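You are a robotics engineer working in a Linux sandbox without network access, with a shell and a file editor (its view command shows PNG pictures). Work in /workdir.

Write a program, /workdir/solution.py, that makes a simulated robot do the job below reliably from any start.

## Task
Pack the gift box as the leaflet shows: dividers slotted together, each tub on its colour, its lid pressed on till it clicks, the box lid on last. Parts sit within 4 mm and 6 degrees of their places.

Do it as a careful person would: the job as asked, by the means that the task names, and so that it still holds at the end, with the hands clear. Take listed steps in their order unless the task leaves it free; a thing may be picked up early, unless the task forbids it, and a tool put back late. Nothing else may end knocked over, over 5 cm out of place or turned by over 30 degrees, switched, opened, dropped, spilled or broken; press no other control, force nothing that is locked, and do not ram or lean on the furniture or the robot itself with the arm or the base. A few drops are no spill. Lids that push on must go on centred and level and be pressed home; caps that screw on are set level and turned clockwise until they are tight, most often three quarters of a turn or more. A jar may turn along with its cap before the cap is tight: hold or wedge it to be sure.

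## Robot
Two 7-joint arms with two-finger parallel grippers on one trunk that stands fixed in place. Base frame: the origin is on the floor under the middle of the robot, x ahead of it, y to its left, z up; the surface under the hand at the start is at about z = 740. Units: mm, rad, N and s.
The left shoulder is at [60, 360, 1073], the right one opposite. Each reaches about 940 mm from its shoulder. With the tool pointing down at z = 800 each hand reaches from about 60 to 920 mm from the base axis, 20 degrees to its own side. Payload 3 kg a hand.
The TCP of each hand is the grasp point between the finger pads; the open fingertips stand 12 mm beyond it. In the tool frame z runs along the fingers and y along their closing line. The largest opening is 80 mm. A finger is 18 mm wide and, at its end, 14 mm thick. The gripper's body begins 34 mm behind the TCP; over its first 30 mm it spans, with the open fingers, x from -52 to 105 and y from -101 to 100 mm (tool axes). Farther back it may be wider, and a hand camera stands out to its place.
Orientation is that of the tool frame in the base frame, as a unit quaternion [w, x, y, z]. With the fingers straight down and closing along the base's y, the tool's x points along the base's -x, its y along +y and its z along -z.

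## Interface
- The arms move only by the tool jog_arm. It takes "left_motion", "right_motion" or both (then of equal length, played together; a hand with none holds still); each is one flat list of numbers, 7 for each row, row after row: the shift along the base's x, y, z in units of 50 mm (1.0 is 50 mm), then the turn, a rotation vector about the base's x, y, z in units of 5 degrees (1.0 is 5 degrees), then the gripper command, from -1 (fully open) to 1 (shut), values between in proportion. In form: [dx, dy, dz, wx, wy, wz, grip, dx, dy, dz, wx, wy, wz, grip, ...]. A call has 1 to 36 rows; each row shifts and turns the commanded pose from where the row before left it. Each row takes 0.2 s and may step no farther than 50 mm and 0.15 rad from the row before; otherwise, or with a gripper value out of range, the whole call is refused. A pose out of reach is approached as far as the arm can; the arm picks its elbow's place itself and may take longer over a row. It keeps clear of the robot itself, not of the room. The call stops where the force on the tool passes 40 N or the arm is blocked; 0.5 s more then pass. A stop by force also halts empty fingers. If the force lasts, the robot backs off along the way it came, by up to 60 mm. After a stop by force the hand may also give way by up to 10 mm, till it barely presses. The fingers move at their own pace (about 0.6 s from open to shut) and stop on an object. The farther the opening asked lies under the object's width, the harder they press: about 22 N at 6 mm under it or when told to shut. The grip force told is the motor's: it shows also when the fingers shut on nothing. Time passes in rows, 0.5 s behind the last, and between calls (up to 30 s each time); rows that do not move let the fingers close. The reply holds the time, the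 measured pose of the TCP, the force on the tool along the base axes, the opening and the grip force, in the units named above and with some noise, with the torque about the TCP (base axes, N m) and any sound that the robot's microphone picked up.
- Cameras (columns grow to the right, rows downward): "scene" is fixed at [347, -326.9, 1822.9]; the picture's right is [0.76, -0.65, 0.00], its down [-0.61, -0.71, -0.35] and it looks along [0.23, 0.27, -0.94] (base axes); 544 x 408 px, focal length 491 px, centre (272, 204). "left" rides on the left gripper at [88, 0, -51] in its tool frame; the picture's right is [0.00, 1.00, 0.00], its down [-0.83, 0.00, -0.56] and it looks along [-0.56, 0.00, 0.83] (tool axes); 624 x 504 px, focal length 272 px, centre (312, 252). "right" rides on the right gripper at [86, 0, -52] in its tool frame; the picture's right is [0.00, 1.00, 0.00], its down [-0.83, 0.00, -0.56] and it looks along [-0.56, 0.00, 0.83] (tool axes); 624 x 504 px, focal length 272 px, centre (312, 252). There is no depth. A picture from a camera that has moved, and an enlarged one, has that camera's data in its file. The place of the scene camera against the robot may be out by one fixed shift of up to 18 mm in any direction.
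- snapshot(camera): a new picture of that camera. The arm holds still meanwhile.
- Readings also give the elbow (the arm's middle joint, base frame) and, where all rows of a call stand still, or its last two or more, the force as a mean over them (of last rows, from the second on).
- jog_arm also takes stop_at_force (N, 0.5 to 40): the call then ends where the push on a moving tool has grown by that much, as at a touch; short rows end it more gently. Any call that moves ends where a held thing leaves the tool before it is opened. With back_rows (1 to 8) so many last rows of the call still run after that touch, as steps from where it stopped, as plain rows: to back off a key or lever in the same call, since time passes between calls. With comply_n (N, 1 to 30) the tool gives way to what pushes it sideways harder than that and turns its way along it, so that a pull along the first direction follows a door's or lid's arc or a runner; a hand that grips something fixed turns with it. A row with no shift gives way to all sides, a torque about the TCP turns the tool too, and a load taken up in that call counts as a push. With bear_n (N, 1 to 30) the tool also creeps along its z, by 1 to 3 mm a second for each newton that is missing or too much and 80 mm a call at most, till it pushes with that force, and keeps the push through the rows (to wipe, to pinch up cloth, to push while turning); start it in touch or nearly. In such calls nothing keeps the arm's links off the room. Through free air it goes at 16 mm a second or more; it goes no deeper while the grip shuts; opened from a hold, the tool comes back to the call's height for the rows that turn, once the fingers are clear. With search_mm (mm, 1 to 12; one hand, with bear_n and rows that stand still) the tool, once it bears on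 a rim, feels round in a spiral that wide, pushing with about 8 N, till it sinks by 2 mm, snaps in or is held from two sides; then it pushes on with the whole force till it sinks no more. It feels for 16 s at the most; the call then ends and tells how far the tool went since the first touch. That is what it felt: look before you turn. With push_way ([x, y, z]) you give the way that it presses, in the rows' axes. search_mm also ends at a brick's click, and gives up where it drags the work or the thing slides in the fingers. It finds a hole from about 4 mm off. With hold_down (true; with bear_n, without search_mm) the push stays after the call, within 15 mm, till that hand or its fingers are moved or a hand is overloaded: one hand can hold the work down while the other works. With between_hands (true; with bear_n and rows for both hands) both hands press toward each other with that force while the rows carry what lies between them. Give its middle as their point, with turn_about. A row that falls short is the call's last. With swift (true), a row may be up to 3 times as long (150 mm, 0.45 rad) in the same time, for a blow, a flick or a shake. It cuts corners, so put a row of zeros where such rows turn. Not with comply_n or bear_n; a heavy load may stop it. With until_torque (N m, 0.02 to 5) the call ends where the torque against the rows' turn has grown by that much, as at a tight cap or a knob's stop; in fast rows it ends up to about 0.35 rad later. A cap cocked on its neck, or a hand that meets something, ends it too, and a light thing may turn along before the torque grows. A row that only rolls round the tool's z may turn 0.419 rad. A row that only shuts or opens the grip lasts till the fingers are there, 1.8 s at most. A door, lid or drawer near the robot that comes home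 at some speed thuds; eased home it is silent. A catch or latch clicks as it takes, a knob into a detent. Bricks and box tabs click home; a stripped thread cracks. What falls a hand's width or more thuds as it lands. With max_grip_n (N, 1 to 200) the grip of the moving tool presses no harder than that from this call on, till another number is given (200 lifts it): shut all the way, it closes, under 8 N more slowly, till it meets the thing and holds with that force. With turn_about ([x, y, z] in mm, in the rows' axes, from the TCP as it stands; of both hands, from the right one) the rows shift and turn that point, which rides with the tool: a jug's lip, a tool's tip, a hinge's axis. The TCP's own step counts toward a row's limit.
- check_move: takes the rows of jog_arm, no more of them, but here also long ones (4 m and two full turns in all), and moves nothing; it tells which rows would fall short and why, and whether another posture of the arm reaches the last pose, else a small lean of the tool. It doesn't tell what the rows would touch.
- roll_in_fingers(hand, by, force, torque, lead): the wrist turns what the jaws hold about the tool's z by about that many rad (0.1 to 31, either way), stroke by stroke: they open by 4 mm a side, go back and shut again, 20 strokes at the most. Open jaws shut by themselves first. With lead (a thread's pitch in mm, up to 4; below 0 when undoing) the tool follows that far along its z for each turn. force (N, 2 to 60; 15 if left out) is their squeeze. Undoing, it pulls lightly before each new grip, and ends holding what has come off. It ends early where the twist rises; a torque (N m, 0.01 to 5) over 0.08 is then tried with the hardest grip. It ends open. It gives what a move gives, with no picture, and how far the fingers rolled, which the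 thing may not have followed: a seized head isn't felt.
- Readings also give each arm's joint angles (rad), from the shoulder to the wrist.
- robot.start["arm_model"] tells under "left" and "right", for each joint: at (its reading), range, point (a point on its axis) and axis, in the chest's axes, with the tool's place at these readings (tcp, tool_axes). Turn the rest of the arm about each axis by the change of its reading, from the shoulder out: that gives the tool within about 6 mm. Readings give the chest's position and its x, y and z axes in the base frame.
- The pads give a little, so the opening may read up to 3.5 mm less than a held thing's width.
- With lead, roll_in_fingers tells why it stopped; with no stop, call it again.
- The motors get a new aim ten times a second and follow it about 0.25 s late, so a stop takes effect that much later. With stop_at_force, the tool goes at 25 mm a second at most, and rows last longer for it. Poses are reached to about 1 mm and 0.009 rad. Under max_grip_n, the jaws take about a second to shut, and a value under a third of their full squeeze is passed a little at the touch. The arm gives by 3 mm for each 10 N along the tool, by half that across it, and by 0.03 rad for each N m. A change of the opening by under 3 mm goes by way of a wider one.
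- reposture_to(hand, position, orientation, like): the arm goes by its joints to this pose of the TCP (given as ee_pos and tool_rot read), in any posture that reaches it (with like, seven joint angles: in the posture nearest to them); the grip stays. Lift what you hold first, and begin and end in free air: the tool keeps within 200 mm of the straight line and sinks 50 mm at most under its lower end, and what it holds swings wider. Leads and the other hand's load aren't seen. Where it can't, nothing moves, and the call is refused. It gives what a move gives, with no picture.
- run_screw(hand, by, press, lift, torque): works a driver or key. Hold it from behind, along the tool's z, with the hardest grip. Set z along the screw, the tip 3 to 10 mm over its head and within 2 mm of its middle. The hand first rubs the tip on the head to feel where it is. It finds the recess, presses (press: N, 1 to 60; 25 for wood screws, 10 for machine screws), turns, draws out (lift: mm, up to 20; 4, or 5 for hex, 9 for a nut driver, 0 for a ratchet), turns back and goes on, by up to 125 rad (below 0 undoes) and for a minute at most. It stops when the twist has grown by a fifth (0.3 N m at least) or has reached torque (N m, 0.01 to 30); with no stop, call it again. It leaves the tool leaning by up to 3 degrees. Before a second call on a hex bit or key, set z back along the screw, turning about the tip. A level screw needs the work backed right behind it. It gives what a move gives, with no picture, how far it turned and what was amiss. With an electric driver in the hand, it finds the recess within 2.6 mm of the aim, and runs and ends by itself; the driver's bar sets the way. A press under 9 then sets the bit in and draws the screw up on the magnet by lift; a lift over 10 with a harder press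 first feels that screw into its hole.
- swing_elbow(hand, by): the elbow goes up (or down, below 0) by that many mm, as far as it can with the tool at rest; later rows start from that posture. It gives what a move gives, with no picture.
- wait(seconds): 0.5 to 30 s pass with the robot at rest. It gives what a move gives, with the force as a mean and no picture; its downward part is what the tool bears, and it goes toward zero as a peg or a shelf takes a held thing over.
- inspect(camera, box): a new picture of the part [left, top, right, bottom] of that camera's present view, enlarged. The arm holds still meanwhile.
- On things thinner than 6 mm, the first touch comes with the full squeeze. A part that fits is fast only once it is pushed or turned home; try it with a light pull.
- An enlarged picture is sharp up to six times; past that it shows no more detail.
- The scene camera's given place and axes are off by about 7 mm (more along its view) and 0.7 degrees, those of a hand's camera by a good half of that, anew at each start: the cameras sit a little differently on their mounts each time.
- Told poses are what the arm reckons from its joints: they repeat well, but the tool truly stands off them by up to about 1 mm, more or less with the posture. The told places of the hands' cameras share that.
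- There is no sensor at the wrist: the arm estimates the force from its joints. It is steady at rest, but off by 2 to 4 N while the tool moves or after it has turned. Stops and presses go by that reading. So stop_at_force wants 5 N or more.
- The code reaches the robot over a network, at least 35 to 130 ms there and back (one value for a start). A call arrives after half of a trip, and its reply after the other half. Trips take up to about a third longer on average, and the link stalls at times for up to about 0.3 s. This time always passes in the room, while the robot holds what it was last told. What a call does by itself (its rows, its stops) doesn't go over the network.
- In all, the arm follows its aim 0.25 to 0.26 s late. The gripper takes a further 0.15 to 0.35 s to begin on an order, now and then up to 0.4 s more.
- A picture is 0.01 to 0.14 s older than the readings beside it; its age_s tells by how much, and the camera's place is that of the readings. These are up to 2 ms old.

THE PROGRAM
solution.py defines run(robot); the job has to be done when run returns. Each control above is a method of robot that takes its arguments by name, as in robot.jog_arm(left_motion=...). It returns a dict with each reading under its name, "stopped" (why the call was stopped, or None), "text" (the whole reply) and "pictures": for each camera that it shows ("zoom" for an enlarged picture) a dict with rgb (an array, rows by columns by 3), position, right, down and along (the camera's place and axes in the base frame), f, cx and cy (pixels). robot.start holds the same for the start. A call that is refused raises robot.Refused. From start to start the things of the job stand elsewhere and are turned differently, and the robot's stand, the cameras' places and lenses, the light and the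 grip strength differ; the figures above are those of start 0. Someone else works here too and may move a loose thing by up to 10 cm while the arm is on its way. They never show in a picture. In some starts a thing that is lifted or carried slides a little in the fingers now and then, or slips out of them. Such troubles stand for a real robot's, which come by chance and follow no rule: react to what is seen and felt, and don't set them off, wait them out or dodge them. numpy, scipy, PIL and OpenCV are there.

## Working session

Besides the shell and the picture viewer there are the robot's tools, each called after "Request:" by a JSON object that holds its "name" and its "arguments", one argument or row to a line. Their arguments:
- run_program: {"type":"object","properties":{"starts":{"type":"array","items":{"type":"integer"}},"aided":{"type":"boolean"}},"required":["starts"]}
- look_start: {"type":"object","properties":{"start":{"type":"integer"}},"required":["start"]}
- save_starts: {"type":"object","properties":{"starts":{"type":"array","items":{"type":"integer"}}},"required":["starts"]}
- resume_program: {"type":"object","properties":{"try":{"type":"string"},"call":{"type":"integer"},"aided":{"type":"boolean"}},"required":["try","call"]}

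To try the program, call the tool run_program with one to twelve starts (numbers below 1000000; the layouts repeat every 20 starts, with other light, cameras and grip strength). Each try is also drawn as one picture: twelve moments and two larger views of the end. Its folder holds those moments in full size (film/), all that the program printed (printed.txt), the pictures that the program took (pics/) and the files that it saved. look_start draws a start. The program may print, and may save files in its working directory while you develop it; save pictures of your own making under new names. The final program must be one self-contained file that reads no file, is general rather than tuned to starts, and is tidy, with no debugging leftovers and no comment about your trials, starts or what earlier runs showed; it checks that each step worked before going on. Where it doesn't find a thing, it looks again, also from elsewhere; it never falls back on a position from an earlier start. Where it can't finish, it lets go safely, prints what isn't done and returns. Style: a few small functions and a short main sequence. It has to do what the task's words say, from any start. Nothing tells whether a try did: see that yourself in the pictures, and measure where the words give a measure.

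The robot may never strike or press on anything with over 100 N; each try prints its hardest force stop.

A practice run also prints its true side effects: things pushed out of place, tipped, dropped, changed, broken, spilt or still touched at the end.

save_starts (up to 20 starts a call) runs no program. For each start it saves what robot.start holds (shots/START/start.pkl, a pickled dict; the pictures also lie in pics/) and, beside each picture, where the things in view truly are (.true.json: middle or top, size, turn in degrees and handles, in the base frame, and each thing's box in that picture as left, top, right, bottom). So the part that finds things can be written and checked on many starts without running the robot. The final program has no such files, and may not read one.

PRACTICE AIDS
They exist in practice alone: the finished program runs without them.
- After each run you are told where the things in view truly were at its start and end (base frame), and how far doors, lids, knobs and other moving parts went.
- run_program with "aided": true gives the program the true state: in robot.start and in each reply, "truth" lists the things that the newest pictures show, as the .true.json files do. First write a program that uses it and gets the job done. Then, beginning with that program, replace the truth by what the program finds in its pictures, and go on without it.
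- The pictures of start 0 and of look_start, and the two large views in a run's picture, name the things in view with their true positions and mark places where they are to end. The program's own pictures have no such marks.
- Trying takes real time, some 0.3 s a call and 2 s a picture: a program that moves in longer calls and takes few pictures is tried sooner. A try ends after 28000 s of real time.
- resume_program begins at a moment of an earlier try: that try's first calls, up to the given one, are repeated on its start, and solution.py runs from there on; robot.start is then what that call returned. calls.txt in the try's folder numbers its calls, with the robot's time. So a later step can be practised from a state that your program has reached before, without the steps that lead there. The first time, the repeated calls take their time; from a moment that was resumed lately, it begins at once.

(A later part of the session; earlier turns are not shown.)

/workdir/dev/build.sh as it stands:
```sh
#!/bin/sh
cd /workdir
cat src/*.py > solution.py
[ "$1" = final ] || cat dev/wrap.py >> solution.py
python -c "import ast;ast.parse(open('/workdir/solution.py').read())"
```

```bash
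cd /workdir && cat src/d_arm* src/e_bench* src/f_handling*
```

```text
# ---------------------------------------------------------------- moving

SAFE = TABLE + 100          # the empty fingers clear everything here


class Setback(Exception):
    """A step that did not work out."""


def need(condition, complaint):
    if not condition:
        raise Setback(complaint)


class Arm:
    """One arm with its gripper and its camera."""

    def __init__(self, robot, name, side):
        self.robot, self.name, self.side = robot, name, side
        self.shoulder = shift(60, 360 * side, 1073)
        self.reply, self.opening, self.clicks = robot.start, 80.0, 0
        self.load = None        # the part that it has taken
        self.taken_at = None    # the tool's pose where it took it
        self.mount, self.cast = np.eye(4), colour_cast(robot.start["pictures"][name]["rgb"])

    @property
    def pose(self):
        w, x, y, z = self.reply[self.name + "_tool_rot"]
        pose = shift(*self.reply[self.name + "_ee_pos"])
        pose[:3, :3] = Rotation.from_quat([x, y, z, w]).as_matrix()
        return pose

    @property
    def width(self):
        return self.reply[self.name + "_gripper_width"]

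    def hand(self):
        return [apply(self.pose, piece) for piece in hand_pieces(self.width)]

    def way_to(self, goal):
        turning = Rotation.from_matrix(goal[:3, :3] @ self.pose[:3, :3].T).as_rotvec(degrees=True)
        return np.r_[where(goal) - where(self.pose), turning]

    def jog(self, way, shares, **options):
        """Goes the way in rows of these shares; returns why it was stopped, if it was."""
        rows = [[*share * way[:3] / 50, *share * way[3:] / 5, 1 - self.opening / 40] for share in shares]
        for first in range(0, len(rows), 36):
            motion = [float(number) for row in rows[first:first + 36] for number in row]
            self.reply = self.robot.jog_arm(**{self.name + "_motion": motion}, **options)
            self.clicks += "snap" in str(self.reply.get("heard"))
            if self.reply["stopped"]:
                break
        return self.reply["stopped"]

    def move(self, goal):
        """Goes straight to a pose through free air, easing in and out, and gently with a load."""
        way = self.way_to(goal)
        count = int(max(norm(way[:3]) / (16 if self.load else 31.5), norm(way[3:]) / 5)) + 2
        shares = np.diff(1 - np.cos(np.linspace(0, np.pi, count + 1))) / 2
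        stopped = self.jog(way, [*shares, 0])
        need(not stopped, f"the {self.name} hand was stopped: {stopped}")

    def settle(self, goal):
        """Goes to a pose and corrects what it is off."""
        for _ in range(3):
            self.move(goal)
            way = self.way_to(goal)
            if norm(way[:2]) < 1.0 and abs(way[2]) < 1.5 and norm(way[3:]) < 0.6:
                break
        need(norm(way) < 3, f"the {self.name} hand does not reach")

    def feel(self, goal, force):
        """Goes slowly to a pose; returns whether it met something on the way."""
        way = self.way_to(goal)
        count = int(norm(way[:3]) / 2.5) + 1
        return bool(self.jog(way, [1 / count] * count + [0], stop_at_force=force))

    def rise(self, height):
        if where(self.pose)[2] < height:
            self.move(shift(z=height - where(self.pose)[2]) @ self.pose)

    def withdraw(self, goal):
        """Goes to a pose high over the bench and brings in the elbow, which wanders outwards."""
        self.rise(SAFE)
        try:
            self.move(goal)
        finally:
            angles = np.array(self.reply[self.name + "_joint angles"])
            if abs(angles[2]) > 0.15:
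                angles[[0, 2, 4]] = angles[0] + angles[2], 0, 0
                self.reply = self.robot.reposture_to(
                    hand=self.name, position=self.reply[self.name + "_ee_pos"],
                    orientation=self.reply[self.name + "_tool_rot"], like=angles.tolist())

    def fingers(self, opening, squeeze=200):
        self.opening = opening
        self.jog(np.zeros(6), [0, 0, 0], max_grip_n=squeeze)

    def look(self):
        picture = self.robot.snapshot(camera=self.name)["pictures"][self.name]
        return View(picture, self.mount, self.cast).without(self.hand())


# ---------------------------------------------------------------- the bench

TURNS = np.arange(-30, 31, 3)
ON_TABLE = [6, 6, 0.5, 0, 0, 3]
BOX_REGION = (400, 800, -250, 200)


class Bench:
    """The two arms and what is known of the box."""

    def __init__(self, robot):
        self.troubles = Setback, robot.Refused
        self.left, self.right = Arm(robot, "left", 1), Arm(robot, "right", -1)
        self.box = shift(590, -30, TABLE)
        self.cells = {}     # each tub's cell, in the box's frame
        self.packed = []    # the parts that are in the box
        self.fallen = {}    # the shapes that have slipped out, each with what stood about before it did
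        self.failed = []    # the tool's poses in which it has failed to take a fallen part

    def near_box(self, x, y, z):
        return where(self.box) + [x, y, z]

    def fixtures(self):
        """The box and what is in it, as (shape, pose)."""
        return [(BOX, self.box)] + [(part.shape, self.box @ part.seat) for part in self.packed]

    def other(self, arm):
        return self.right if arm is self.left else self.left

    def park(self, arm):
        aside = tool_at((600, where(self.box)[1] + 440 * arm.side, TABLE + 260))
        if norm(arm.way_to(aside)) > 20:
            arm.withdraw(aside)

    def survey(self, arm, attempt):
        """A picture of this arm's half of the table, from another place at each attempt."""
        x, y, pitch = [(-40, 270, 15), (20, 350, 25), (-110, 170, 5)][attempt % 3]
        self.park(self.other(arm))
        arm.rise(SAFE)
        arm.opening = 80
        arm.withdraw(tool_at(self.near_box(x, (y if arm.side > 0 else -70 - y), 320), 0, pitch))
        return arm.look()

    def refind_box(self, views):
        """Follows the box, which may have been moved."""
        def fitted(pose):
            hidden = [apply(pose @ part.seat, part.shape.points) for part in self.packed]
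            return refit([view.without(hidden) for view in views], BOX, pose, ON_TABLE)

        pose, match = fitted(self.box)
        if match < 0.4:
            guesses = candidates(views[-1], BOX, TABLE, BOX_REGION, TURNS, 3)
            pose, match = best_of([(pose, match), *map(fitted, guesses)])
        need(match > 0.4, "the box is not where it was")
        self.box = pose


def find_box(view):
    """The empty box, as it seems to stand to a camera that may sit askew."""
    fits = [fit([view], BOX, pose, [10, 10, 8, 0.5, 0.5, 5], 14) for pose in candidates(view, BOX, TABLE, BOX_REGION, TURNS, 2)]
    need(fits and best_of(fits)[1] > 0.4, "the box is not to be seen")
    return best_of(fits)[0]


def read_spots(view, box):
    """Which tub belongs in which cell, by the colours on the box's floor."""
    colours = [np.median(view.colours(apply(box, ring(20, FLOOR, *cell))[None])[0][0], axis=0) for cell in CELLS]
    names, unlike = list(TUB_COLOURS), np.array(colours)[:, None] - list(TUB_COLOURS.values())
    cells, tubs = linear_sum_assignment(np.sum(unlike ** 2, axis=2))
    return {names[tub]: shift(*CELLS[cell], FLOOR) for cell, tub in zip(cells, tubs)}


def calibrate(bench, arm):
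    """Finds how the camera truly sits on the hand, from three looks at the empty box."""
    sights, marks = [], np.vstack([BOX.points, [(*cell, FLOOR) for cell in CELLS]])
    for x, y, z, yaw, pitch in [(-40, 0, 160, 0, 5), (-30, 0, 200, -45, -5), (20, 20, 160, -90, 15)]:
        arm.move(tool_at(bench.near_box(x, y * arm.side, z), yaw * arm.side, pitch))
        view = arm.look()
        pose = find_box(view)
        bench.cells = bench.cells or read_spots(view, pose)
        spots = [(apply(cell, ring(27, 0)), TUB_COLOURS[name]) for name, cell in bench.cells.items()]
        pose, match = fit([view], replace(BOX, pieces=(*BOX.pieces, *spots)), pose, [10, 10, 8, 1, 1, 5], 6)
        need(match > 0.55, "the box is not seen clearly")
        sights.append((view, view.project(apply(pose, marks))))

    def misses(guess):
        for view, _ in sights:
            view.camera = view.told @ step(guess[:6])
        box = shift(*guess[6:8], TABLE) @ turn(z=guess[8])
        return np.ravel([view.project(apply(box, marks)) - pixels for view, pixels in sights])

    best = least_squares(misses, [0, 0, 0, 0, 0, 0, *where(pose)[:2], heading(pose)])
    need(np.std(best.fun) < 1.5, "the looks at the box disagree")
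    arm.mount, bench.box = step(best.x[:6]), shift(*best.x[6:8], TABLE) @ turn(z=best.x[8])


def get_ready(bench, attempt):
    for arm in (bench.right, bench.left):
        arm.rise(TABLE + 220)
        bench.park(arm)
    bench.cells = {}
    bench.box = shift(*where(find_box(bench.survey(bench.left, attempt + 2)))[:2], TABLE)
    for arm in (bench.right, bench.left):
        bench.park(bench.other(arm))
        calibrate(bench, arm)


def standing(view, shape, region, trays):
    """The round things of a shape in view, each at the height of the table or of the tray under it."""
    found = []
    for pose in find(view, shape, TABLE + FLOOR / 2, region, count=14 if shape is LID else 6):
        on_tray = any(np.all(np.abs(where(inv(tray) @ pose)[:2]) < TRAY.size[:2]) for tray in trays)
        found.append(fit([view], shape, shift(*where(pose)[:2], TABLE + FLOOR * on_tray), [4, 4, 0, 0, 0, 0], 3)[0])
    return found


def loose_things(bench, arm, attempt):
    """What stands round the box on this arm's side, as (shape, pose)."""
    view = bench.survey(arm, attempt).without([apply(bench.box, block((-71, 71), (-105, 105), (0, 52)))])
    x, y, _ = where(bench.box)
    region = (x - 300, x + 380, *((y - 250, y + 700) if arm is bench.left else (y - 750, y + 100)))
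    trays = find(view.unshaded(), TRAY, TABLE, region, TURNS, 3)
    things = [(TRAY, pose) for pose in trays]
    if arm is bench.left:
        for shape in set(TUBS.values()) - {part.shape for part in bench.packed}:
            things += [(shape, pose) for pose in standing(view, shape, region, trays)[:1]]
    else:
        things += [(LID, pose) for pose in standing(view, LID, region, trays)]
        for pose in find(view, BOX_LID, TABLE, region, TURNS, 3)[:1]:
            things += [(BOX_LID, pose), (BOW, pose)]
    return things


def dividers_in_rack(bench, attempt):
    """The loose dividers, as (shape, pose)."""
    bench.park(bench.right)
    bench.left.opening = 80
    bench.left.move(tool_at(bench.near_box(*[(40, 280, 190), (90, 330, 230), (0, 230, 160)][attempt % 3]), 0, 5))
    view, (x, y, _) = bench.left.look(), where(bench.box)
    return [(shape, pose) for shape in DIVIDERS
            for pose in find(view, shape, TABLE + 8, (x, x + 300, y + 150, y + 450), TURNS - 90, 12)]


# ---------------------------------------------------------------- picking and placing


@dataclass(frozen=True, eq=False)
class Part:
    """A thing that goes into the box, and how it is handled."""
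    shape: Shape
    seat: np.ndarray        # its place in the box's frame
    arm: Arm
    tool: np.ndarray        # the tool's pose in its frame
    width: float            # what the gripper reads when it holds it
    opening: float          # the gripper's opening round it
    depth: float            # how far it sinks into its place
    lookout: tuple          # from where it is looked at, as a shift of the tool in its frame
    side_view: tuple = ()   # the other camera's view of it: yaw, distance and how far under it to aim
    sag: float = 0.0        # room left under it on the way, in case an end swings down
    on: "Part" = None       # the packed part that it clicks on to
    among: list = ()        # the things that stood round it when it was taken, as (shape, pose)

    def in_hand(self):
        return abs(self.arm.width - self.width) < min(2, self.width / 2)


def clearance(points, shape, pose):
    """How near these points come to a standing thing; of a tray or the box only the rim counts."""
    local = apply(inv(pose), points)
    beyond = np.abs(local[:, :2]) - shape.size[:2] + shape.rounding
    outside = norm(np.maximum(beyond, 0), axis=1) + np.minimum(beyond.max(1), 0) - shape.rounding
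    if shape in (TRAY, BOX):
        outside = np.abs(outside + 2.75) - 2.75
    return np.maximum(outside, 2 * (local[:, 2] - shape.size[2])).min()


def room_for(part, pose, obstacles, enough):
    """The room that the hand has when it takes the part at this pose; more than enough does not count."""
    edge = part.opening / 2
    hand = np.vstack([block((-9, 0, 9), np.outer((-1, 1), np.linspace(part.width / 2 + 2, edge + 14, 7)).ravel(), (12,)),
                      block((-12, 12), (-edge - 24, edge + 24), (-18,)),
                      block((-32, 0, 32), np.linspace(-100, 100, 11), (-34,)),
                      block((60, 80, 105), (-20, 20), (-34,))])
    return min([enough, *(clearance(apply(pose @ part.tool, hand), *thing) for thing in obstacles)])


def roomiest(part, pose, obstacles):
    """A round part's pose, turned so that the hand has most room to take it, and that room."""
    poses = [shift(*where(pose)) @ turn(z=-part.arm.side * (45 + yaw)) for yaw in sorted(range(-85, 86, 5), key=abs)]
    return best_of((pose, room_for(part, pose, obstacles, 7)) for pose in poses)


def leaning(part, *poses):
    """The round part, held with the fingers leaning forward as far as it takes to reach these poses."""
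    lean = np.clip((max(gap(pose, part.arm.shoulder) for pose in poses) - 780) / 3.5, 0, 15)
    return replace(part, tool=shift(z=lean / 8) @ part.tool @ turn(y=-lean))


def upright(pose):
    """The pose of a part that may lean, once the fingers have set it straight."""
    return shift(*apply(pose, (0, 0, 13))) @ shift(z=-13) @ turn(z=heading(pose))


def sight(part, pose):
    """Looks at a loose part from close by till it is seen where it was expected; returns its pose."""
    leans = (-8, 0, 8) if part.shape in DIVIDERS else (0,)
    freedom = [6, 6, 0.3, max(leans) / 2, 0, 0 if part.shape.rounding else 3]
    part.arm.opening = part.opening
    for _ in range(4):
        part.arm.move(pose @ shift(*part.lookout) @ part.tool)
        view, expected = part.arm.look(), pose
        pose, match = refit([view], part.shape, pose, freedom, 8, [turn(x=lean) for lean in leans])
        need(match > 0.4 and has_its_colour(view, part.shape, pose), f"the {part.shape.name} is not where it was")
        pose = upright(pose)
        if gap(pose, expected) < 3:
            return pose
    raise Setback(f"the {part.shape.name} does not lie still")


def nudge(part, pose):
    """Slides a lid, under the shut fingertips, to where the fingers can get round it."""
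    def room(goal):
        return min(roomiest(part, goal, part.among)[1], *(clearance(apply(goal, LID.points), *thing) for thing in part.among))

    arm, way = part.arm, max(ring(16, 0)[::4], key=lambda way: room(shift(*way) @ pose))
    touch = sight(part, pose) @ tool_at((0, 0, LID.size[2] + 12))
    arm.opening = 0
    arm.settle(shift(z=10) @ touch)
    need(arm.feel(shift(z=-5) @ touch, 5), "the fingers missed the tub lid")
    arm.jog(np.r_[way, 0, 0, 0], [1 / 8] * 8 + [0], bear_n=6)
    arm.rise(SAFE)


def grasp(part, pose):
    arm = part.arm
    arm.opening = part.opening
    goal = pose @ part.tool
    arm.settle(goal @ shift(z=-22))
    need(not arm.feel(goal, 8) or norm(arm.way_to(goal)[:3]) < 3.5, f"the fingers met something beside the {part.shape.name}")
    arm.fingers(0)
    if not part.in_hand():
        arm.fingers(part.opening)
        raise Setback(f"the fingers missed the {part.shape.name}")
    arm.load, arm.taken_at = part, goal


def pick(part, pose):
    grasp(part, pose)
    part.arm.rise(where(part.arm.pose)[2] + part.lookout[2] + part.sag + 4)


def look_over(bench, part, pose):
    """Brings the hand to its lookout over this pose of the part; returns the views of it."""
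    arm, other, pose = part.arm, bench.other(part.arm), pose @ shift(*part.lookout)
    arm.move(pose @ part.tool)
    if not part.side_view:
        return [arm.look()]
    yaw, distance, under = part.side_view
    tool = tool_at((0, 0, 0), heading(bench.box) + yaw, -24)
    aim = apply(tool, np.array([86, 0, -52]) + distance * np.array([-0.56, 0, 0.83]))
    other.move(shift(*where(pose) - aim) @ shift(z=-under) @ tool)
    return [arm.look().without(other.hand()), other.look().without(arm.hand())]


def as_held(part, views):
    """The part with the tool where it truly is on it, for it may have slid or swung in the fingers."""
    arm, swings = part.arm, [turn(y=angle) for angle in range(-18, 19, 6)]
    need(part.in_hand(), f"the {part.shape.name} slipped out")
    pose, match = refit(views, part.shape.seen_from(part.tool), arm.pose, [8, 0.5, 8, 0.3, 6, 0.3], 12, swings)
    need(match > 0.35, f"the {part.shape.name} is not seen in the hand")
    slide = inv(pose) @ arm.pose
    if part.shape in DIVIDERS and norm(where(slide)) < 3.5 and tilt(slide) < 3:
        return part     # less than the view from the side can tell
    arm.taken_at = arm.taken_at @ slide
    return replace(part, tool=part.tool @ slide)


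def press(arm, clicks):
    """Presses the held lid down till there have been more than so many clicks."""
    outward = np.r_[(where(arm.pose) - where(arm.shoulder))[:2] / gap(arm.pose, arm.shoulder), 0]
    for depth in (9, 14):
        if arm.clicks == clicks:
            push = -depth * (np.array([0, 0, 1]) + 0.35 * outward)     # the arm gives outwards under the load
            arm.feel(shift(*push) @ arm.pose, 30)
            arm.move(shift(*-0.85 * push) @ arm.pose)


def place(bench, part):
    """Sets the held part into its seat, or clicks it on to the packed part under that, and lets go."""
    arm, on, target, clicks = part.arm, part.on, bench.box @ part.seat, part.arm.clicks
    for aside in (0, 1.5, -1.5, 0, 2.5, -2.5):
        views, expected = look_over(bench, part, shift(z=part.sag) @ target), target
        part = as_held(part, views)
        views = [view.without([apply(arm.pose @ inv(part.tool), part.shape.points)]) for view in views]
        bench.refind_box(views)
        target = bench.box @ part.seat
        if gap(target, expected) > 10:
            continue
        if on:
            under, match = refit(views, on.shape, bench.box @ on.seat, [4, 4, 0.3, 0, 0, 0])
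            need(match > 0.35, f"the {on.shape.name} is not in its place")
            target[:2, 3] = where(under)[:2]
        goal = target @ shift(x=aside * (part.shape in DIVIDERS)) @ part.tool
        arm.settle(shift(z=part.depth + 6) @ goal)
        arm.feel(shift(z=-4) @ goal, 7)
        need(part.in_hand(), f"the {part.shape.name} slipped out")
        down = where(arm.pose)[2] < where(goal)[2] + 5
        if down and on:
            press(arm, clicks)
        if arm.clicks > clicks if on else down:
            return let_go(arm)
        arm.rise(where(goal)[2] + part.depth + 6)
    raise Setback(f"the {part.shape.name} does not go into its place")


def let_go(arm):
    """Opens by stages, for a part may cling to a finger that leaves it at once."""
    arm.fingers(0, squeeze=5)
    for wider in (3, 7):
        arm.fingers(min(arm.width + wider, 80))
    arm.load = None
    arm.rise(SAFE)


def put_back(bench, arm):
    """Returns what the hand still holds to where it was taken, or notes that it has fallen."""
    if arm.load:
        arm.fingers(0)
    if arm.load and arm.width > 1:
        arm.rise(where(arm.taken_at)[2] + 100)
        arm.move(shift(z=100) @ arm.taken_at)
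        arm.feel(shift(z=-2) @ arm.taken_at, 7)
        let_go(arm)
    elif arm.load:
        bench.fallen[arm.load.shape], arm.load = arm.load.among, None
```

```bash
cd /workdir && cat src/g_fallen* src/h_job*
```

```text
# ---------------------------------------------------------------- parts that have fallen

LEVELS = TABLE + np.array([2, 20, 38])      # what a part may lie on: the table, a rim, a tub


def ways_to_lie(shape):
    """Poses in which a part may come to rest, each with the yaws at which it looks different from above."""
    leans = (0,) if shape is BOX_LID else (0, 30, -30, 55, -55) if shape is LID else (0, 45, -45, 90)
    for lean in leans:
        lying = turn(x=lean) @ inv(shape.middle)
        lying = shift(z=-apply(lying, shape.points)[:, 2].min()) @ lying
        yield lying, np.arange(0, 180, 4 if not shape.rounding else 15 if lean else 180)


def ground_plan(shape, lying):
    """A lying part as it looks from above, at the height of its middle."""
    flatten = shift(z=where(lying @ shape.middle)[2]) @ np.diag([1, 1, 0, 1]) @ lying
    pieces = shape.body().pieces + shape.face().pieces
    return replace(shape, pieces=tuple((apply(flatten, corners), colour) for corners, colour in pieces))


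def fit_freely(views, shape, pose, doubt):
    """Like fit, for a part's body that may lean any way."""
    middle, match = fit(views, shape.body().seen_from(shape.middle), pose @ shape.middle,
                        [doubt, doubt, doubt, 12, 12, 0 if shape.rounding else 5], doubt)
    return middle @ inv(shape.middle), match


def is_among(shape, pose, things):
    return any(kind is shape and norm(where(at @ shape.middle) - where(pose @ shape.middle)) < 10 for kind, at in things)


def search(bench, arm, shape, undisturbed):
    """Where a part may have come to lie, the likeliest place first; that of an undisturbed one is less likely."""
    views, found, (x, y, _) = [], [], where(bench.box)
    for ahead, aside, height, yaw in [(40, 320, 280, 0), (20, 120, 240, 0), (60, -70, 240, -90)]:
        arm.move(tool_at(bench.near_box(ahead, aside * arm.side, height), yaw * arm.side, 25))
        views.append(arm.look())
    region = (x - 280, x + 280, *sorted((y - 220 * arm.side, y + 600 * arm.side)))
    fits = [fit_freely(views, shape, pose @ lying, 10)
            for (lying, yaws), view, level in product(ways_to_lie(shape), views, LEVELS)
            for pose in candidates(view, ground_plan(shape, lying), level, region, yaws, 10 if shape is LID else 3)]
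    for pose, _ in sorted(fits, key=lambda pair: 0.35 * is_among(shape, pair[0], undisturbed) - pair[1]):
        if not is_among(shape, pose, bench.fixtures() + found) and any(has_its_colour(view, shape.body(), pose) for view in views):
            found.append((shape, pose))
    return [pose for _, pose in found]


def shows_its_top(views, shape, pose):
    """How much these views tell that the part's top is where this pose has it."""
    if shape.slots:
        lines = np.array([apply(pose, block(x + np.arange(-5, 6), (0,), (z,))) for x, z in shape.slots])
        return np.mean([np.ptp(np.log(view.read(view.project(lines))[0] + 10), axis=1) for view in views])
    cameras = [apply(inv(pose @ shape.middle @ shape.middle), where(view.camera)) for view in views]
    return sum(fit([view], shape.face(), pose, [0.5, 0.5, 0.5, 1, 1, 0], 2)[1] - 0.45
               for view, camera in zip(views, cameras) if camera[2] > 0.25 * norm(camera))


def examine(arm, shape, pose):
    """Looks at a fallen part from three sides; returns its pose, the right way up, and the match."""
    views, above = [], where(pose @ shape.middle) + [-50, 0, 70 + 0.6 * shape.size[:2].max()]
    for yaw in (35, -45, -125):
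        arm.move(tool_at(above, yaw * arm.side))
        views.append(arm.look())
    leans = [shape.middle @ turn(x, y) @ inv(shape.middle) for x, y in product((-25, 0, 25), repeat=2)]
    pose, _ = best_of(fit_freely(views, shape, pose @ lean @ flip, 10) for lean, flip in product(leans, (np.eye(4), shape.flip)))
    both_ways = [fit_freely(views, shape, way, 3) for way in (pose, pose @ shape.flip)]
    pose, match = max(both_ways, key=lambda way: way[1] + 0.3 * shows_its_top(views, shape, way[0]))
    return pose, match * any(has_its_colour(view, shape.body(), pose) for view in views)


def mirrored(bench, part):
    """The part as the other arm would put it in."""
    side_view = part.side_view and (-part.side_view[0], *part.side_view[1:])
    seat = shift(*where(part.seat)) @ turn(z=-heading(part.seat))
    return replace(part, arm=bench.other(part.arm), seat=seat, side_view=side_view)


def holds_on(part):
    """The ways to hold a part: as usual, and those that leave the usual one free for the other hand."""
    shape, side = part.shape, part.arm.side
    if shape in DIVIDERS:
        flat = [shift(shape.size[0] - 12, 0, 13) @ turn(x=x) @ tool_at((0, 0, 10), 180) for x in (-90, 90)]
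        return [part, *(replace(part, tool=tool, width=24.5, opening=38) for tool in flat)]
    if shape is BOX_LID:
        return [part]
    holds = [part, replace(part, tool=turn(z=-70 * side) @ shape.flip @ part.tool)]
    if shape is not LID:
        holds += [replace(part, tool=shape.middle @ turn(y=90) @ tool_at((0, 0, 26), yaw), width=41, opening=54) for yaw in (-90, 90)]
    return holds


def rolled(shape, pose, roll):
    """A part's pose once it has rolled about its length on whatever it lies on."""
    turned = pose @ shape.middle @ turn(x=roll) @ inv(shape.middle)
    return shift(z=apply(pose, shape.points)[:, 2].min() - apply(turned, shape.points)[:, 2].min()) @ turned


def best_hold(parts, pose, obstacles, failed):
    """Of the holds on a fallen part, an untried one with the hand upright and clear: the part, its hold and its pose.

    A divider may be taken askew, for the closing fingers roll it square."""
    shape, usual, choices = parts[0].shape, tool_at((0, 0, 0), -45 * parts[0].arm.side), []
    yaws, rolls = range(0, 360, 5 if shape.rounding else 180), range(-45, 46, 15) if shape in DIVIDERS else (0,)
    for part, yaw, roll in product(parts, yaws, rolls):
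        turned = rolled(shape, pose @ turn(z=yaw), roll)
        for hold in holds_on(replace(part, opening=part.opening + abs(roll) / 3)):
            tool = turned @ hold.tool
            lean, twist = 180 - tilt(tool), angle(tool, usual)
            room = room_for(hold, turned, obstacles, 5) if lean < 50 and twist < 135 else -np.inf
            if room > -5:
                merit = room - lean / 10 - abs(roll) / 20 - twist / 100 + 2 * (hold.tool is part.tool)
                merit -= 6 * sum(gap(tool, other) < 25 and angle(tool, other) < 35 for other in failed)
                choices.append((part, merit, hold, turned))
    need(choices, f"there is no way to take the {shape.name}")
    part, _, hold, turned = best_of(choices)
    return part, hold, turned


def hand_over(bench, held, part):
    """Passes a part from the hand that holds it somehow to the other one, which takes it as usual."""
    giver, taker = held.arm, part.arm
    facing = [tool_at((0, 0, 0), -90 * arm.side, -45) for arm in (giver, taker)]
    axes = [np.hstack([tool[:3, :3] for tool in tools]).T for tools in (facing, (held.tool, part.tool))]
    pose = shift(*bench.near_box(-60, 0, 190))
    pose[:3, :3] = Rotation.align_vectors(*axes, weights=[0.3, 0.3, 1] * 2)[0].as_matrix()
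    giver.rise(TABLE + 170)
    giver.move(tool_at(where(giver.pose), -45 * giver.side))
    giver.settle(pose @ held.tool)
    taker.opening = part.opening + 10
    taker.move(pose @ part.tool @ shift(z=-90))
    grasp(replace(part, opening=taker.opening), giver.pose @ inv(held.tool))
    taker.taken_at = bench.box @ part.seat @ part.tool
    let_go(giver)
    giver.move(giver.pose @ shift(z=-90))
    bench.park(giver)


def locate(bench, arm, shape):
    """Finds a part that may lie anyhow; returns its pose and what stands round it."""
    things = loose_things(bench, arm, 0)
    undisturbed = bench.fallen.get(shape, things)
    for guess in search(bench, arm, shape, undisturbed)[:4]:
        pose, match = examine(arm, shape, guess)
        if match > 0.45 and not is_among(shape, pose, bench.fixtures()):
            others = [(kind, at) for kind, at in things if kind not in (shape, BOW) or gap(at, pose @ shape.middle) > 20]
            racked = [thing for thing in undisturbed if thing[0] in DIVIDERS]
            return pose, [(TABLE_TOP, shift(z=TABLE - 4)), *bench.fixtures(), *others, *racked]
    raise Setback(f"the {shape.name} is nowhere to be seen")


def retrieve(bench, parts):
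    """Takes up the first of these parts however it lies; returns it as it is held in the end."""
    arm, shape, seat = parts[0].arm, parts[0].shape, bench.box @ parts[0].seat
    pose, obstacles = locate(bench, arm, shape)
    parts = [replace(part, among=bench.fallen.get(shape, [])) for part in parts if part.shape is shape]
    part, held, pose = best_hold([leaning(part, pose, seat) for part in parts], pose, obstacles, bench.failed)
    bench.failed.append(pose @ held.tool)
    arm.opening = held.opening
    arm.move(tool_at(where(arm.pose), -45 * arm.side))
    arm.move(pose @ held.tool @ shift(z=-90))
    pick(held, pose)
    bench.failed.clear()
    if held.tool is part.tool:
        return held
    part = leaning(mirrored(bench, parts[0]), seat)
    hand_over(bench, held, part)
    return part


# ---------------------------------------------------------------- the job


def pick_divider(bench, attempt, parts):
    """Picks a divider out of the rack, by the first of these holds that its neighbours leave room for."""
    things, choices = dividers_in_rack(bench, attempt), []
    for part, (shape, pose) in product(parts, things):
        if shape is part.shape:
            others = [thing for thing in things if thing[1] is not pose]
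            choices.append((pose, room_for(part, pose, others, 3), replace(part, among=others)))
    need(choices, f"no {parts[0].shape.name} is to be seen")
    pose, _, part = best_of(choices)
    pick(part, sight(part, pose))
    return part


def pick_round(bench, attempt, parts):
    """Of the loose round things that these parts could be, picks the one with most room for the hand."""
    for _ in range(3):
        things, choices = loose_things(bench, parts[0].arm, attempt), []
        for part, (shape, pose) in product(parts, things):
            if shape is part.shape:
                others = bench.fixtures() + [thing for thing in things if thing[1] is not pose]
                choices.append((*roomiest(part, pose, others), replace(part, among=others)))
        need(choices, f"no {parts[0].shape.name} is to be seen")
        pose, room, part = best_of(choices)
        if room > 1:
            part = leaning(part, pose, bench.box @ part.seat)
            pick(part, sight(part, pose))
            return part
        need(part.shape is LID, f"there is no room to take the {part.shape.name}")
        nudge(part, pose)
    raise Setback("there is no room to take a tub lid")


def pick_box_lid(bench, attempt, parts):
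    found = [pose for shape, pose in loose_things(bench, bench.right, attempt) if shape is BOX_LID]
    need(found, "the box lid is not to be seen")
    pick(parts[0], sight(parts[0], found[0]))
    return parts[0]


def pack(bench, attempt, parts, pick_one):
    """Packs one of these parts, a fallen one first; every fourth attempt goes about finding it the other way."""
    lost = [part for part in parts if part.shape in bench.fallen]
    if bool(lost) == (attempt % 4 == 3):
        part = pick_one(bench, attempt, lost or parts)
    else:
        part = retrieve(bench, lost or parts)
    bench.fallen.pop(part.shape, None)
    place(bench, part)
    bench.packed.append(replace(part, on=None, depth=part.on.depth) if part.on else part)


def pack_divider(bench, attempt, shape, seat):
    """Dividers are held left of their middle, which keeps the hand away from the leaflet."""
    parts = [Part(shape, seat, bench.left, tool_at((from_end - shape.size[0], 0, 23)), width=2, opening=opening,
                  depth=26, lookout=(0, -20, 62), side_view=(heading(seat) + 90, 300, 0), sag=36)
             for opening in (20, 10) for from_end in (31, 12)]
    pack(bench, attempt, parts, pick_divider)


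def pack_tub(bench, attempt):
    parts = [Part(TUBS[name], cell @ turn(z=-45), bench.left, tool_at((0, 0, 39.5)),
                  width=51, opening=70, depth=26, lookout=(0, 0, 58))
             for name, cell in bench.cells.items() if all(part.shape is not TUBS[name] for part in bench.packed)]
    pack(bench, attempt, parts, pick_round)


def close_tub(bench, attempt, name):
    tub = next(part for part in bench.packed if part.shape is TUBS[name])
    part = Part(LID, bench.cells[name] @ shift(z=34.5) @ turn(z=45), bench.right, tool_at((0, 0, 14)),
                width=53, opening=61, depth=12, lookout=(30, 0, 58), on=tub)
    pack(bench, attempt, [part], pick_round)


def close_box(bench, attempt):
    part = Part(BOX_LID, shift(z=15), bench.right, tool_at((0, 0, 52), 90),
                width=22, opening=40, depth=36, lookout=(0, 0, 70), side_view=(-50, 340, 20))
    pack(bench, attempt, [part], pick_box_lid)


def confirm(bench, attempt):
    """Sees that the part packed last sits in its place, and sets it anew as long as it does not."""
    part = bench.packed[-1]
    for _ in range(3):
        views = look_over(bench, part, shift(z=20 * (attempt % 4)) @ bench.box @ part.seat)
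        if part.shape is not BOX_LID:
            bench.refind_box(views)
        seat = bench.box @ part.seat
        if part.shape in DIVIDERS:
            pose, match = refit(views, part.shape.top_edge(), seat, [0.5, 3, 4, 0, 2, 1])
        else:
            pose, match = refit(views, part.shape, seat, [4, 4, 3, 2, 2, 0 if part.shape.rounding else 2])
        need(match > 0.35, f"the {part.shape.name} is not seen in its place")
        if gap(pose, seat) < 3 and where(pose)[2] < where(seat)[2] + 4 and tilt(pose) < 4:
            return
        pick(part, upright(pose))
        place(bench, part)
    raise Setback(f"the {part.shape.name} does not stay in its place")


def recover(bench):
    """Empties the hands, draws them back and looks whether the box has been moved."""
    for arm in (bench.left, bench.right):
        put_back(bench, arm)
        bench.park(arm)
    if bench.cells and all(part.shape is not BOX_LID for part in bench.packed):
        bench.refind_box([bench.survey(bench.left, 2)])


def persist(bench, action, *details):
    """Tries a step till it works; returns whether it did."""
    for attempt in range(8):
        try:
            if attempt:
                recover(bench)
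            action(bench, attempt, *details)
            return True
        except bench.troubles as setback:
            print("Setback:", setback)
    return False


def run(robot):
    bench = Bench(robot)
    steps = [("long divider", pack_divider, LONG, shift(z=FLOOR) @ turn(z=-90)),
             *[("short divider", pack_divider, SHORT, shift(0, y, FLOOR)) for y in (-34.2, 34.2)],
             *[("tub", pack_tub)] * len(TUBS),
             *[(f"lid on the {name} tub", close_tub, name) for name in TUBS],
             ("box lid", close_box)]
    if persist(bench, get_ready):
        for _ in range(len(steps) + 2):
            if not steps or not persist(bench, *steps[0][1:]):
                break
            if persist(bench, confirm):
                steps.pop(0)
            else:
                bench.packed.pop()
    for arm in (bench.left, bench.right):
        with suppress(*bench.troubles):
            put_back(bench, arm)
            bench.park(arm)
    print("Not done: " + ", ".join(name for name, *_ in steps) if steps else "The gift box is packed.")
```

```bash
cd /workdir && sh dev/build.sh && grep -n -e "^_DROP =" -e "^_VERB" solution.py; cat dev/lg.sh dev/sb.sh dev/fl.sh; ls runs | tail -5; df -h /workdir | tail -1
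```

```text
1172:_VERB = False; _STOP = 0
1248:_DROP = 0; _DROPPED = []; _KINDS = ()
#!/bin/sh
# lg.sh run from-pattern n-th lines
grep -v -e snapshot -e "find tray" /workdir/runs/$1/log.txt | awk "/$2/{n++} n>=$3" | head -$4 | sed -e "s/hand): the force on the tool changed by as m.*heard/STOP heard/" -e "s/[a-z]* hand): the force on the tool changed by as mu*c*h*/STOP/" -e "s/{'stop_at_force': /f/" -e 's/  */ /g' | cut -c1-170
#!/bin/sh
# sb.sh run before after maxlines : context of setbacks
grep -v -e "find tray" -e "settle x1" /workdir/runs/$1/log.txt | sed -e "s/[a-z]* hand): the force on the tool changed by as.*heard/STOP heard/" -e "s/[a-z]* hand): the force on the tool changed by as.*/STOP/" -e "s/{'stop_at_force': /f/" -e "s/snapshot {'camera': /S/" -e 's/  */ /g' -e 's/\[ /[/g' -e 's/ ttilt 0//' | grep -B$2 -A$3 -e "^!!" | head -$4 | cut -c1-150
#!/bin/sh
grep -e "^!! DROP" -e "no way" -e "not reach" -e "examine" -e "  hold" -e "^== close" -e "^== pack" -e "max_grip_n" -e "'stop_at_force': 8} .*force" /workdir/runs/$1/log.txt | awk '/DROP/{n++} n>0' | sed -e "s/[a-z]* hand): the force on the tool changed by as.*/STOP/" -e "s/{'stop_at_force': /f/" -e "s/{'max_grip_n': 200}//" -e 's/  */ /g' -e 's/\[ /[/g' -e 's/\.0\b//g' -e 's/\. / /g' -e 's/\.\]/]/g' -e 's/tub lid //' -e 's/ divider//' -e 's/t=[0-9.]* //' -e 's/F \[[^]]*\]//' -e 's/(\[[0-9, -]*7[56][17]\], 0),* *//g' | head -$2 | cut -c1-130
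030_start9
031_start10
031_start11
031_start18
031_start19
/dev/vda        252G  8.3G   73G  11% /
```

Request:
{"name": "run_program", "arguments": {
  "starts": [0,3,7,12,15,18],
  "aided": true
}}

```text
start 0: the program ran to its end; ended at 730 s after 372 calls; force stops 0; side effects: none; picture: runs/032_start0/film.png
truly, at the start (base frame, mm): gift box middle [578.0, -20.0, 755.0], turned -90.0 degrees; long divider middle [714.0, 265.0, 761.0], turned -84.0 degrees; short divider middle [680.0, 262.0, 761.0], turned -84.0 degrees; short divider middle [646.0, 259.0, 761.0], turned -84.0 degrees; cashew tub middle [466.0, 260.0, 765.0], turned -85.0 degrees; almond tub middle [437.0, -82.0, 761.0], turned 24.0 degrees; pistachio tub middle [539.0, 343.0, 765.0], turned -45.0 degrees; raisin tub middle [541.0, 172.0, 765.0], turned -76.0 degrees; date tub middle [454.0, 338.0, 765.0], turned -99.0 degrees; walnut tub middle [433.0, 25.0, 761.0], turned 58.0 degrees; gift box lid middle [728.0, -320.0, 767.0], turned -100.0 degrees; tub lid middle [553.0, -203.0, 750.0], turned 68.0 degrees; tub lid middle [557.0, -289.0, 750.0], turned 95.0 degrees; tub lid middle [563.0, -365.0, 750.0], turned 95.0 degrees; tub lid middle [477.0, -295.0, 750.0], turned 95.0 degrees; tub lid middle [483.0, -371.0, 750.0], turned 95.0 degrees
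truly, at the end (base frame, mm): gift box middle [578.0, -21.0, 755.0], turned -90.0 degrees; gift box lid middle [578.0, -21.0, 783.0], turned -91.0 degrees; card holder middle [680.0, 262.0, 748.0], turned -85.0 degrees; tub tray middle [505.0, 263.0, 746.0], turned -85.0 degrees; lid tray middle [517.0, -292.0, 746.0], turned -85.0 degrees
The gift box is packed.

start 3: the program ran to its end; ended at 673 s after 362 calls; force stops 0; side effects: none; picture: runs/032_start3/film.png
truly, at the start (base frame, mm): gift box middle [655.0, -80.0, 755.0], turned -83.0 degrees; long divider middle [817.0, 200.0, 761.0], turned -90.0 degrees; short divider middle [783.0, 200.0, 761.0], turned -90.0 degrees; short divider middle [749.0, 200.0, 761.0], turned -90.0 degrees; cashew tub middle [570.0, 242.0, 765.0], turned 20.0 degrees; almond tub middle [682.0, 176.0, 765.0], turned -161.0 degrees; pistachio tub middle [677.0, 264.0, 765.0], turned -72.0 degrees; raisin tub middle [590.0, 102.0, 765.0], turned -29.0 degrees; date tub middle [523.0, -35.0, 761.0], turned 103.0 degrees; walnut tub middle [647.0, 364.0, 761.0], turned 153.0 degrees; gift box lid middle [834.0, -367.0, 767.0], turned -97.0 degrees; tub lid middle [653.0, -264.0, 750.0], turned 90.0 degrees; tub lid middle [653.0, -340.0, 750.0], turned 90.0 degrees; tub lid middle [653.0, -416.0, 750.0], turned 90.0 degrees; tub lid middle [573.0, -264.0, 750.0], turned 90.0 degrees; tub lid middle [573.0, -340.0, 750.0], turned 90.0 degrees
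truly, at the end (base frame, mm): gift box middle [656.0, -81.0, 755.0], turned -83.0 degrees; gift box lid middle [657.0, -81.0, 783.0], turned -83.0 degrees; tub tray middle [628.0, 179.0, 746.0], turned -89.0 degrees; lid tray middle [613.0, -340.0, 746.0], turned -90.0 degrees; card holder middle [784.0, 200.0, 748.0], turned -90.0 degrees
Setback: the fingers missed the tub lid
The gift box is packed.

start 7: the program ran to its end; ended at 660 s after 347 calls; force stops 0; side effects: none; picture: runs/032_start7/film.png
truly, at the start (base frame, mm): gift box middle [671.0, -32.0, 755.0], turned -90.0 degrees; long divider middle [821.0, 275.0, 761.0], turned -89.0 degrees; short divider middle [787.0, 275.0, 761.0], turned -89.0 degrees; short divider middle [753.0, 275.0, 761.0], turned -89.0 degrees; cashew tub middle [570.0, 302.0, 765.0], turned 79.0 degrees; almond tub middle [551.0, 64.0, 761.0], turned 8.0 degrees; pistachio tub middle [653.0, 326.0, 765.0], turned -50.0 degrees; raisin tub middle [573.0, 174.0, 765.0], turned -30.0 degrees; date tub middle [664.0, 185.0, 765.0], turned -147.0 degrees; walnut tub middle [664.0, 418.0, 761.0], turned -119.0 degrees; gift box lid middle [836.0, -343.0, 767.0], turned -102.0 degrees; tub lid middle [653.0, -214.0, 750.0], turned 90.0 degrees; tub lid middle [653.0, -290.0, 750.0], turned 90.0 degrees; tub lid middle [653.0, -366.0, 750.0], turned 90.0 degrees; tub lid middle [573.0, -214.0, 750.0], turned 90.0 degrees; tub lid middle [573.0, -290.0, 750.0], turned 90.0 degrees
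truly, at the end (base frame, mm): gift box middle [672.0, -33.0, 755.0], turned -89.0 degrees; gift box lid middle [672.0, -35.0, 783.0], turned -90.0 degrees; tub tray middle [613.0, 250.0, 746.0], turned -90.0 degrees; lid tray middle [613.0, -290.0, 746.0], turned -90.0 degrees; card holder middle [789.0, 275.0, 748.0], turned -90.0 degrees
The gift box is packed.

start 12: the program ran to its end; ended at 718 s after 367 calls; force stops 0; side effects: none; picture: runs/032_start12/film.png
truly, at the start (base frame, mm): gift box middle [528.0, -20.0, 755.0], turned -90.0 degrees; long divider middle [659.0, 286.0, 761.0], turned -91.0 degrees; short divider middle [625.0, 287.0, 761.0], turned -91.0 degrees; short divider middle [591.0, 287.0, 761.0], turned -91.0 degrees; cashew tub middle [399.0, 233.0, 765.0], turned -87.0 degrees; almond tub middle [388.0, 54.0, 761.0], turned -63.0 degrees; pistachio tub middle [486.0, 319.0, 765.0], turned 67.0 degrees; raisin tub middle [385.0, -41.0, 761.0], turned -162.0 degrees; date tub middle [479.0, 238.0, 765.0], turned -7.0 degrees; walnut tub middle [530.0, 487.0, 761.0], turned 140.0 degrees; gift box lid middle [685.0, -305.0, 767.0], turned -78.0 degrees; tub lid middle [512.0, -210.0, 750.0], turned 90.0 degrees; tub lid middle [512.0, -286.0, 750.0], turned 90.0 degrees; tub lid middle [509.0, -379.0, 750.0], turned 77.0 degrees; tub lid middle [432.0, -210.0, 750.0], turned 90.0 degrees; tub lid middle [432.0, -286.0, 750.0], turned 90.0 degrees
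truly, at the end (base frame, mm): gift box middle [528.0, -20.0, 755.0], turned -90.0 degrees; gift box lid middle [529.0, -21.0, 783.0], turned -90.0 degrees; card holder middle [626.0, 287.0, 748.0], turned -92.0 degrees; lid tray middle [472.0, -286.0, 746.0], turned -90.0 degrees; tub tray middle [439.0, 236.0, 746.0], turned -87.0 degrees; gift box leaflet middle [799.0, 60.0, 873.0], turned -90.0 degrees
Setback: the almond tub is not where it was
The gift box is packed.

start 15: the program ran to its end; ended at 650 s after 350 calls; force stops 0; side effects: none; picture: runs/032_start15/film.png
truly, at the start (base frame, mm): gift box middle [528.0, -70.0, 755.0], turned -90.0 degrees; long divider middle [660.0, 213.0, 761.0], turned -83.0 degrees; short divider middle [627.0, 209.0, 761.0], turned -83.0 degrees; short divider middle [593.0, 205.0, 761.0], turned -83.0 degrees; cashew tub middle [407.0, 285.0, 765.0], turned -96.0 degrees; almond tub middle [391.0, -89.0, 761.0], turned 74.0 degrees; pistachio tub middle [514.0, 397.0, 761.0], turned -79.0 degrees; raisin tub middle [422.0, 204.0, 765.0], turned 169.0 degrees; date tub middle [398.0, -3.0, 761.0], turned 3.0 degrees; walnut tub middle [494.0, 253.0, 765.0], turned -96.0 degrees; gift box lid middle [650.0, -357.0, 767.0], turned -87.0 degrees; tub lid middle [503.0, -264.0, 750.0], turned 90.0 degrees; tub lid middle [503.0, -340.0, 750.0], turned 90.0 degrees; tub lid middle [503.0, -416.0, 750.0], turned 90.0 degrees; tub lid middle [423.0, -264.0, 750.0], turned 90.0 degrees; tub lid middle [423.0, -340.0, 750.0], turned 90.0 degrees
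truly, at the end (base frame, mm): gift box middle [528.0, -71.0, 755.0], turned -90.0 degrees; gift box lid middle [527.0, -71.0, 783.0], turned -90.0 degrees; card holder middle [627.0, 209.0, 748.0], turned -83.0 degrees; lid tray middle [463.0, -340.0, 746.0], turned -90.0 degrees; tub tray middle [460.0, 200.0, 746.0], turned -91.0 degrees
The gift box is packed.

start 18: the program ran to its end; ended at 665 s after 346 calls; force stops 0; side effects: none; picture: runs/032_start18/film.png
truly, at the start (base frame, mm): gift box middle [628.0, -70.0, 755.0], turned -90.0 degrees; long divider middle [768.0, 207.0, 761.0], turned -85.0 degrees; short divider middle [734.0, 204.0, 761.0], turned -85.0 degrees; short divider middle [700.0, 201.0, 761.0], turned -85.0 degrees; cashew tub middle [495.0, 220.0, 765.0], turned 128.0 degrees; almond tub middle [489.0, -25.0, 761.0], turned -127.0 degrees; pistachio tub middle [598.0, 201.0, 765.0], turned -44.0 degrees; raisin tub middle [514.0, 110.0, 765.0], turned -27.0 degrees; date tub middle [587.0, 361.0, 761.0], turned -59.0 degrees; walnut tub middle [499.0, 358.0, 761.0], turned -162.0 degrees; gift box lid middle [763.0, -385.0, 767.0], turned -84.0 degrees; tub lid middle [603.0, -264.0, 750.0], turned 90.0 degrees; tub lid middle [603.0, -340.0, 750.0], turned 90.0 degrees; tub lid middle [603.0, -416.0, 750.0], turned 90.0 degrees; tub lid middle [523.0, -264.0, 750.0], turned 90.0 degrees; tub lid middle [530.0, -351.0, 750.0], turned -74.0 degrees
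truly, at the end (base frame, mm): gift box middle [628.0, -71.0, 755.0], turned -90.0 degrees; gift box lid middle [629.0, -69.0, 783.0], turned -90.0 degrees; lid tray middle [563.0, -340.0, 746.0], turned -90.0 degrees; tub tray middle [549.0, 188.0, 746.0], turned -87.0 degrees; card holder middle [734.0, 204.0, 748.0], turned -86.0 degrees
The gift box is packed.
```

```bash
cd /workdir && cat dev/stat.py && cat dev/tr.py && sh dev/sb.sh 032_start3 12 25 60; sh dev/sb.sh 032_start12 5 8 30
```

```text
import re,sys,glob,collections,numpy as np
np.set_printoptions(precision=1,suppress=True,linewidth=200)
D=collections.defaultdict(list)
for name in sys.argv[1:]:
  for f in sorted(glob.glob(f'/workdir/runs/{name}*/log.txt')):
    run=f.split('/')[-2]; st=''; n=0
    for l in open(f):
        if l.startswith('=='): st=l.split()[1]
        m=re.match(r'  #(\d+)',l)
        if m: n=int(m[1])
        m=re.match(r'    fit (\w+) (.*?) m=(\S+) at .*tilt=(\S+) moved \[(.*?)\](?: err \[(.*?)\])?',l)
        if m:
            k=m[2] if 'tub' not in m[2] or 'lid' in m[2] else 'tub'
            mv=np.array(m[5].split(),float); e=np.array(m[6].split(),float) if m[6] else np.full(3,np.nan)
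            if np.linalg.norm(e)>25: e=e*np.nan
            D[m[1],k].append((float(m[3]),float(m[4]),np.linalg.norm(mv[:2]),mv[2],np.linalg.norm(e[:2]),e[2]))
            if m[1]=='as_held' and (np.linalg.norm(mv)>3.2 or float(m[4])>3) and st!='confirm': print('SLIDE',run,n,m[2],mv,'tilt',m[4],'m',m[3])
            if m[1]=='sight' and np.linalg.norm(mv)>5 and st!='confirm': print('MOVED',run,n,m[2],mv,'m',m[3])
import warnings; warnings.simplefilter('ignore')
for k,v in sorted(D.items()):
    v=np.array(v); P=lambda i,q:np.nanpercentile(v[:,i],q)
    print(f'{k[0]:8}{k[1]:14} n={len(v):3} m {v[:,0].min():.2f}/{np.median(v[:,0]):.2f} tilt',P(1,[50,100]),'mvxy',P(2,[50,90,100]),'mvz',P(3,[0,50,100]),'exy',P(4,[50,90,100]),'ez',P(5,[0,50,100]))
import pickle,sys,numpy as np
# tr.py RUN name from to : truth track
C=pickle.load(open(f'/workdir/runs/{sys.argv[1]}/calls.pkl','rb')); last=None
for i in range(int(sys.argv[3]),min(int(sys.argv[4]),len(C))):
    r=C[i][2]
    cur=[(t['name'],t['centre'],t['yaw'],t['tilt']) for t in r.get('truth') or [] if sys.argv[2] in t['name']]
    if cur and cur!=last: print(i,C[i][0][:4],r.get('t'),*cur); last=cur
 find date tub [481. 237. -0.]
 find cashew tub [400. 232. -0.] [503. -164. -0.]
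 find raisin tub [386. -41. 0.]
 #132 S'left'}
 fit sight almond tub m=0.10 at [388.5 54. 740. ] h=-45.0 tilt=0.0 moved [-1. -0.4 0. ] err [16.5 34. -0.1] 0.2s
!! SETBACK the almond tub is not where it was
 #135 t=284.8 left [600.2, 418.2, 1000.7] F [1.5, 1.1, 0.5] w 69.8 reposture_to 
 #137 t=289.3 left [418.7, 149.6, 1059.9] F [2.0, 2.0, -1.0] w 79.9 reposture_to 
 #138 S'left'}
 fit fitted box m=0.63 at [529.1 -21.6 739.5] h=0.1 tilt=0.0 moved [0.4 -0.3 -0. ] err [1.1 -1.6 -0.5] dyaw 0.1 0.0s
 #140 t=293.2 left [548.7, 328.6, 1059.1] F [0.9, 1.2, -0.9] w 79.9 reposture_to 
 #141 S'left'}
 find almond tub [373. 19. 0.]
 find date tub [480. 236. -0.]
--
 fit confirm tub lid m=0.89 at [561.3 47.3 778.7] h=45.0 tilt=0.8 moved [1. 1.8 0.2] err [-0.6 -0.6 0.2] 0.0s
== close_tub raisin call 312
 #314 S'right'}
 find tub lid [509. -380. -0.]
 find box lid [684. -306. 12.]
!! NUDGE [508.8 -379.9 744. ]
 #316 S'right'}
 fit sight tub lid m=0.74 at [508.4 -378.8 743.8] h=90.0 tilt=0.0 moved [1.1 0.5 -0.2] err [-0.6 0.2 -0.7] 0.0s
 #318 t=619.7 right [508.2, -378.8, 767.6] F [-0.8, 0.7, -1.4] w 0.0 f5} STOP
 #319 t=622.2 right [501.0, -366.2, 767.5] F [2.9, -2.9, 4.1] w 0.0 {'bear_n': 6} 
 #324 S'right'}
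 find tub lid [503. -368. -0.]
 find box lid [684. -306. 12.]
 #326 S'right'}
```

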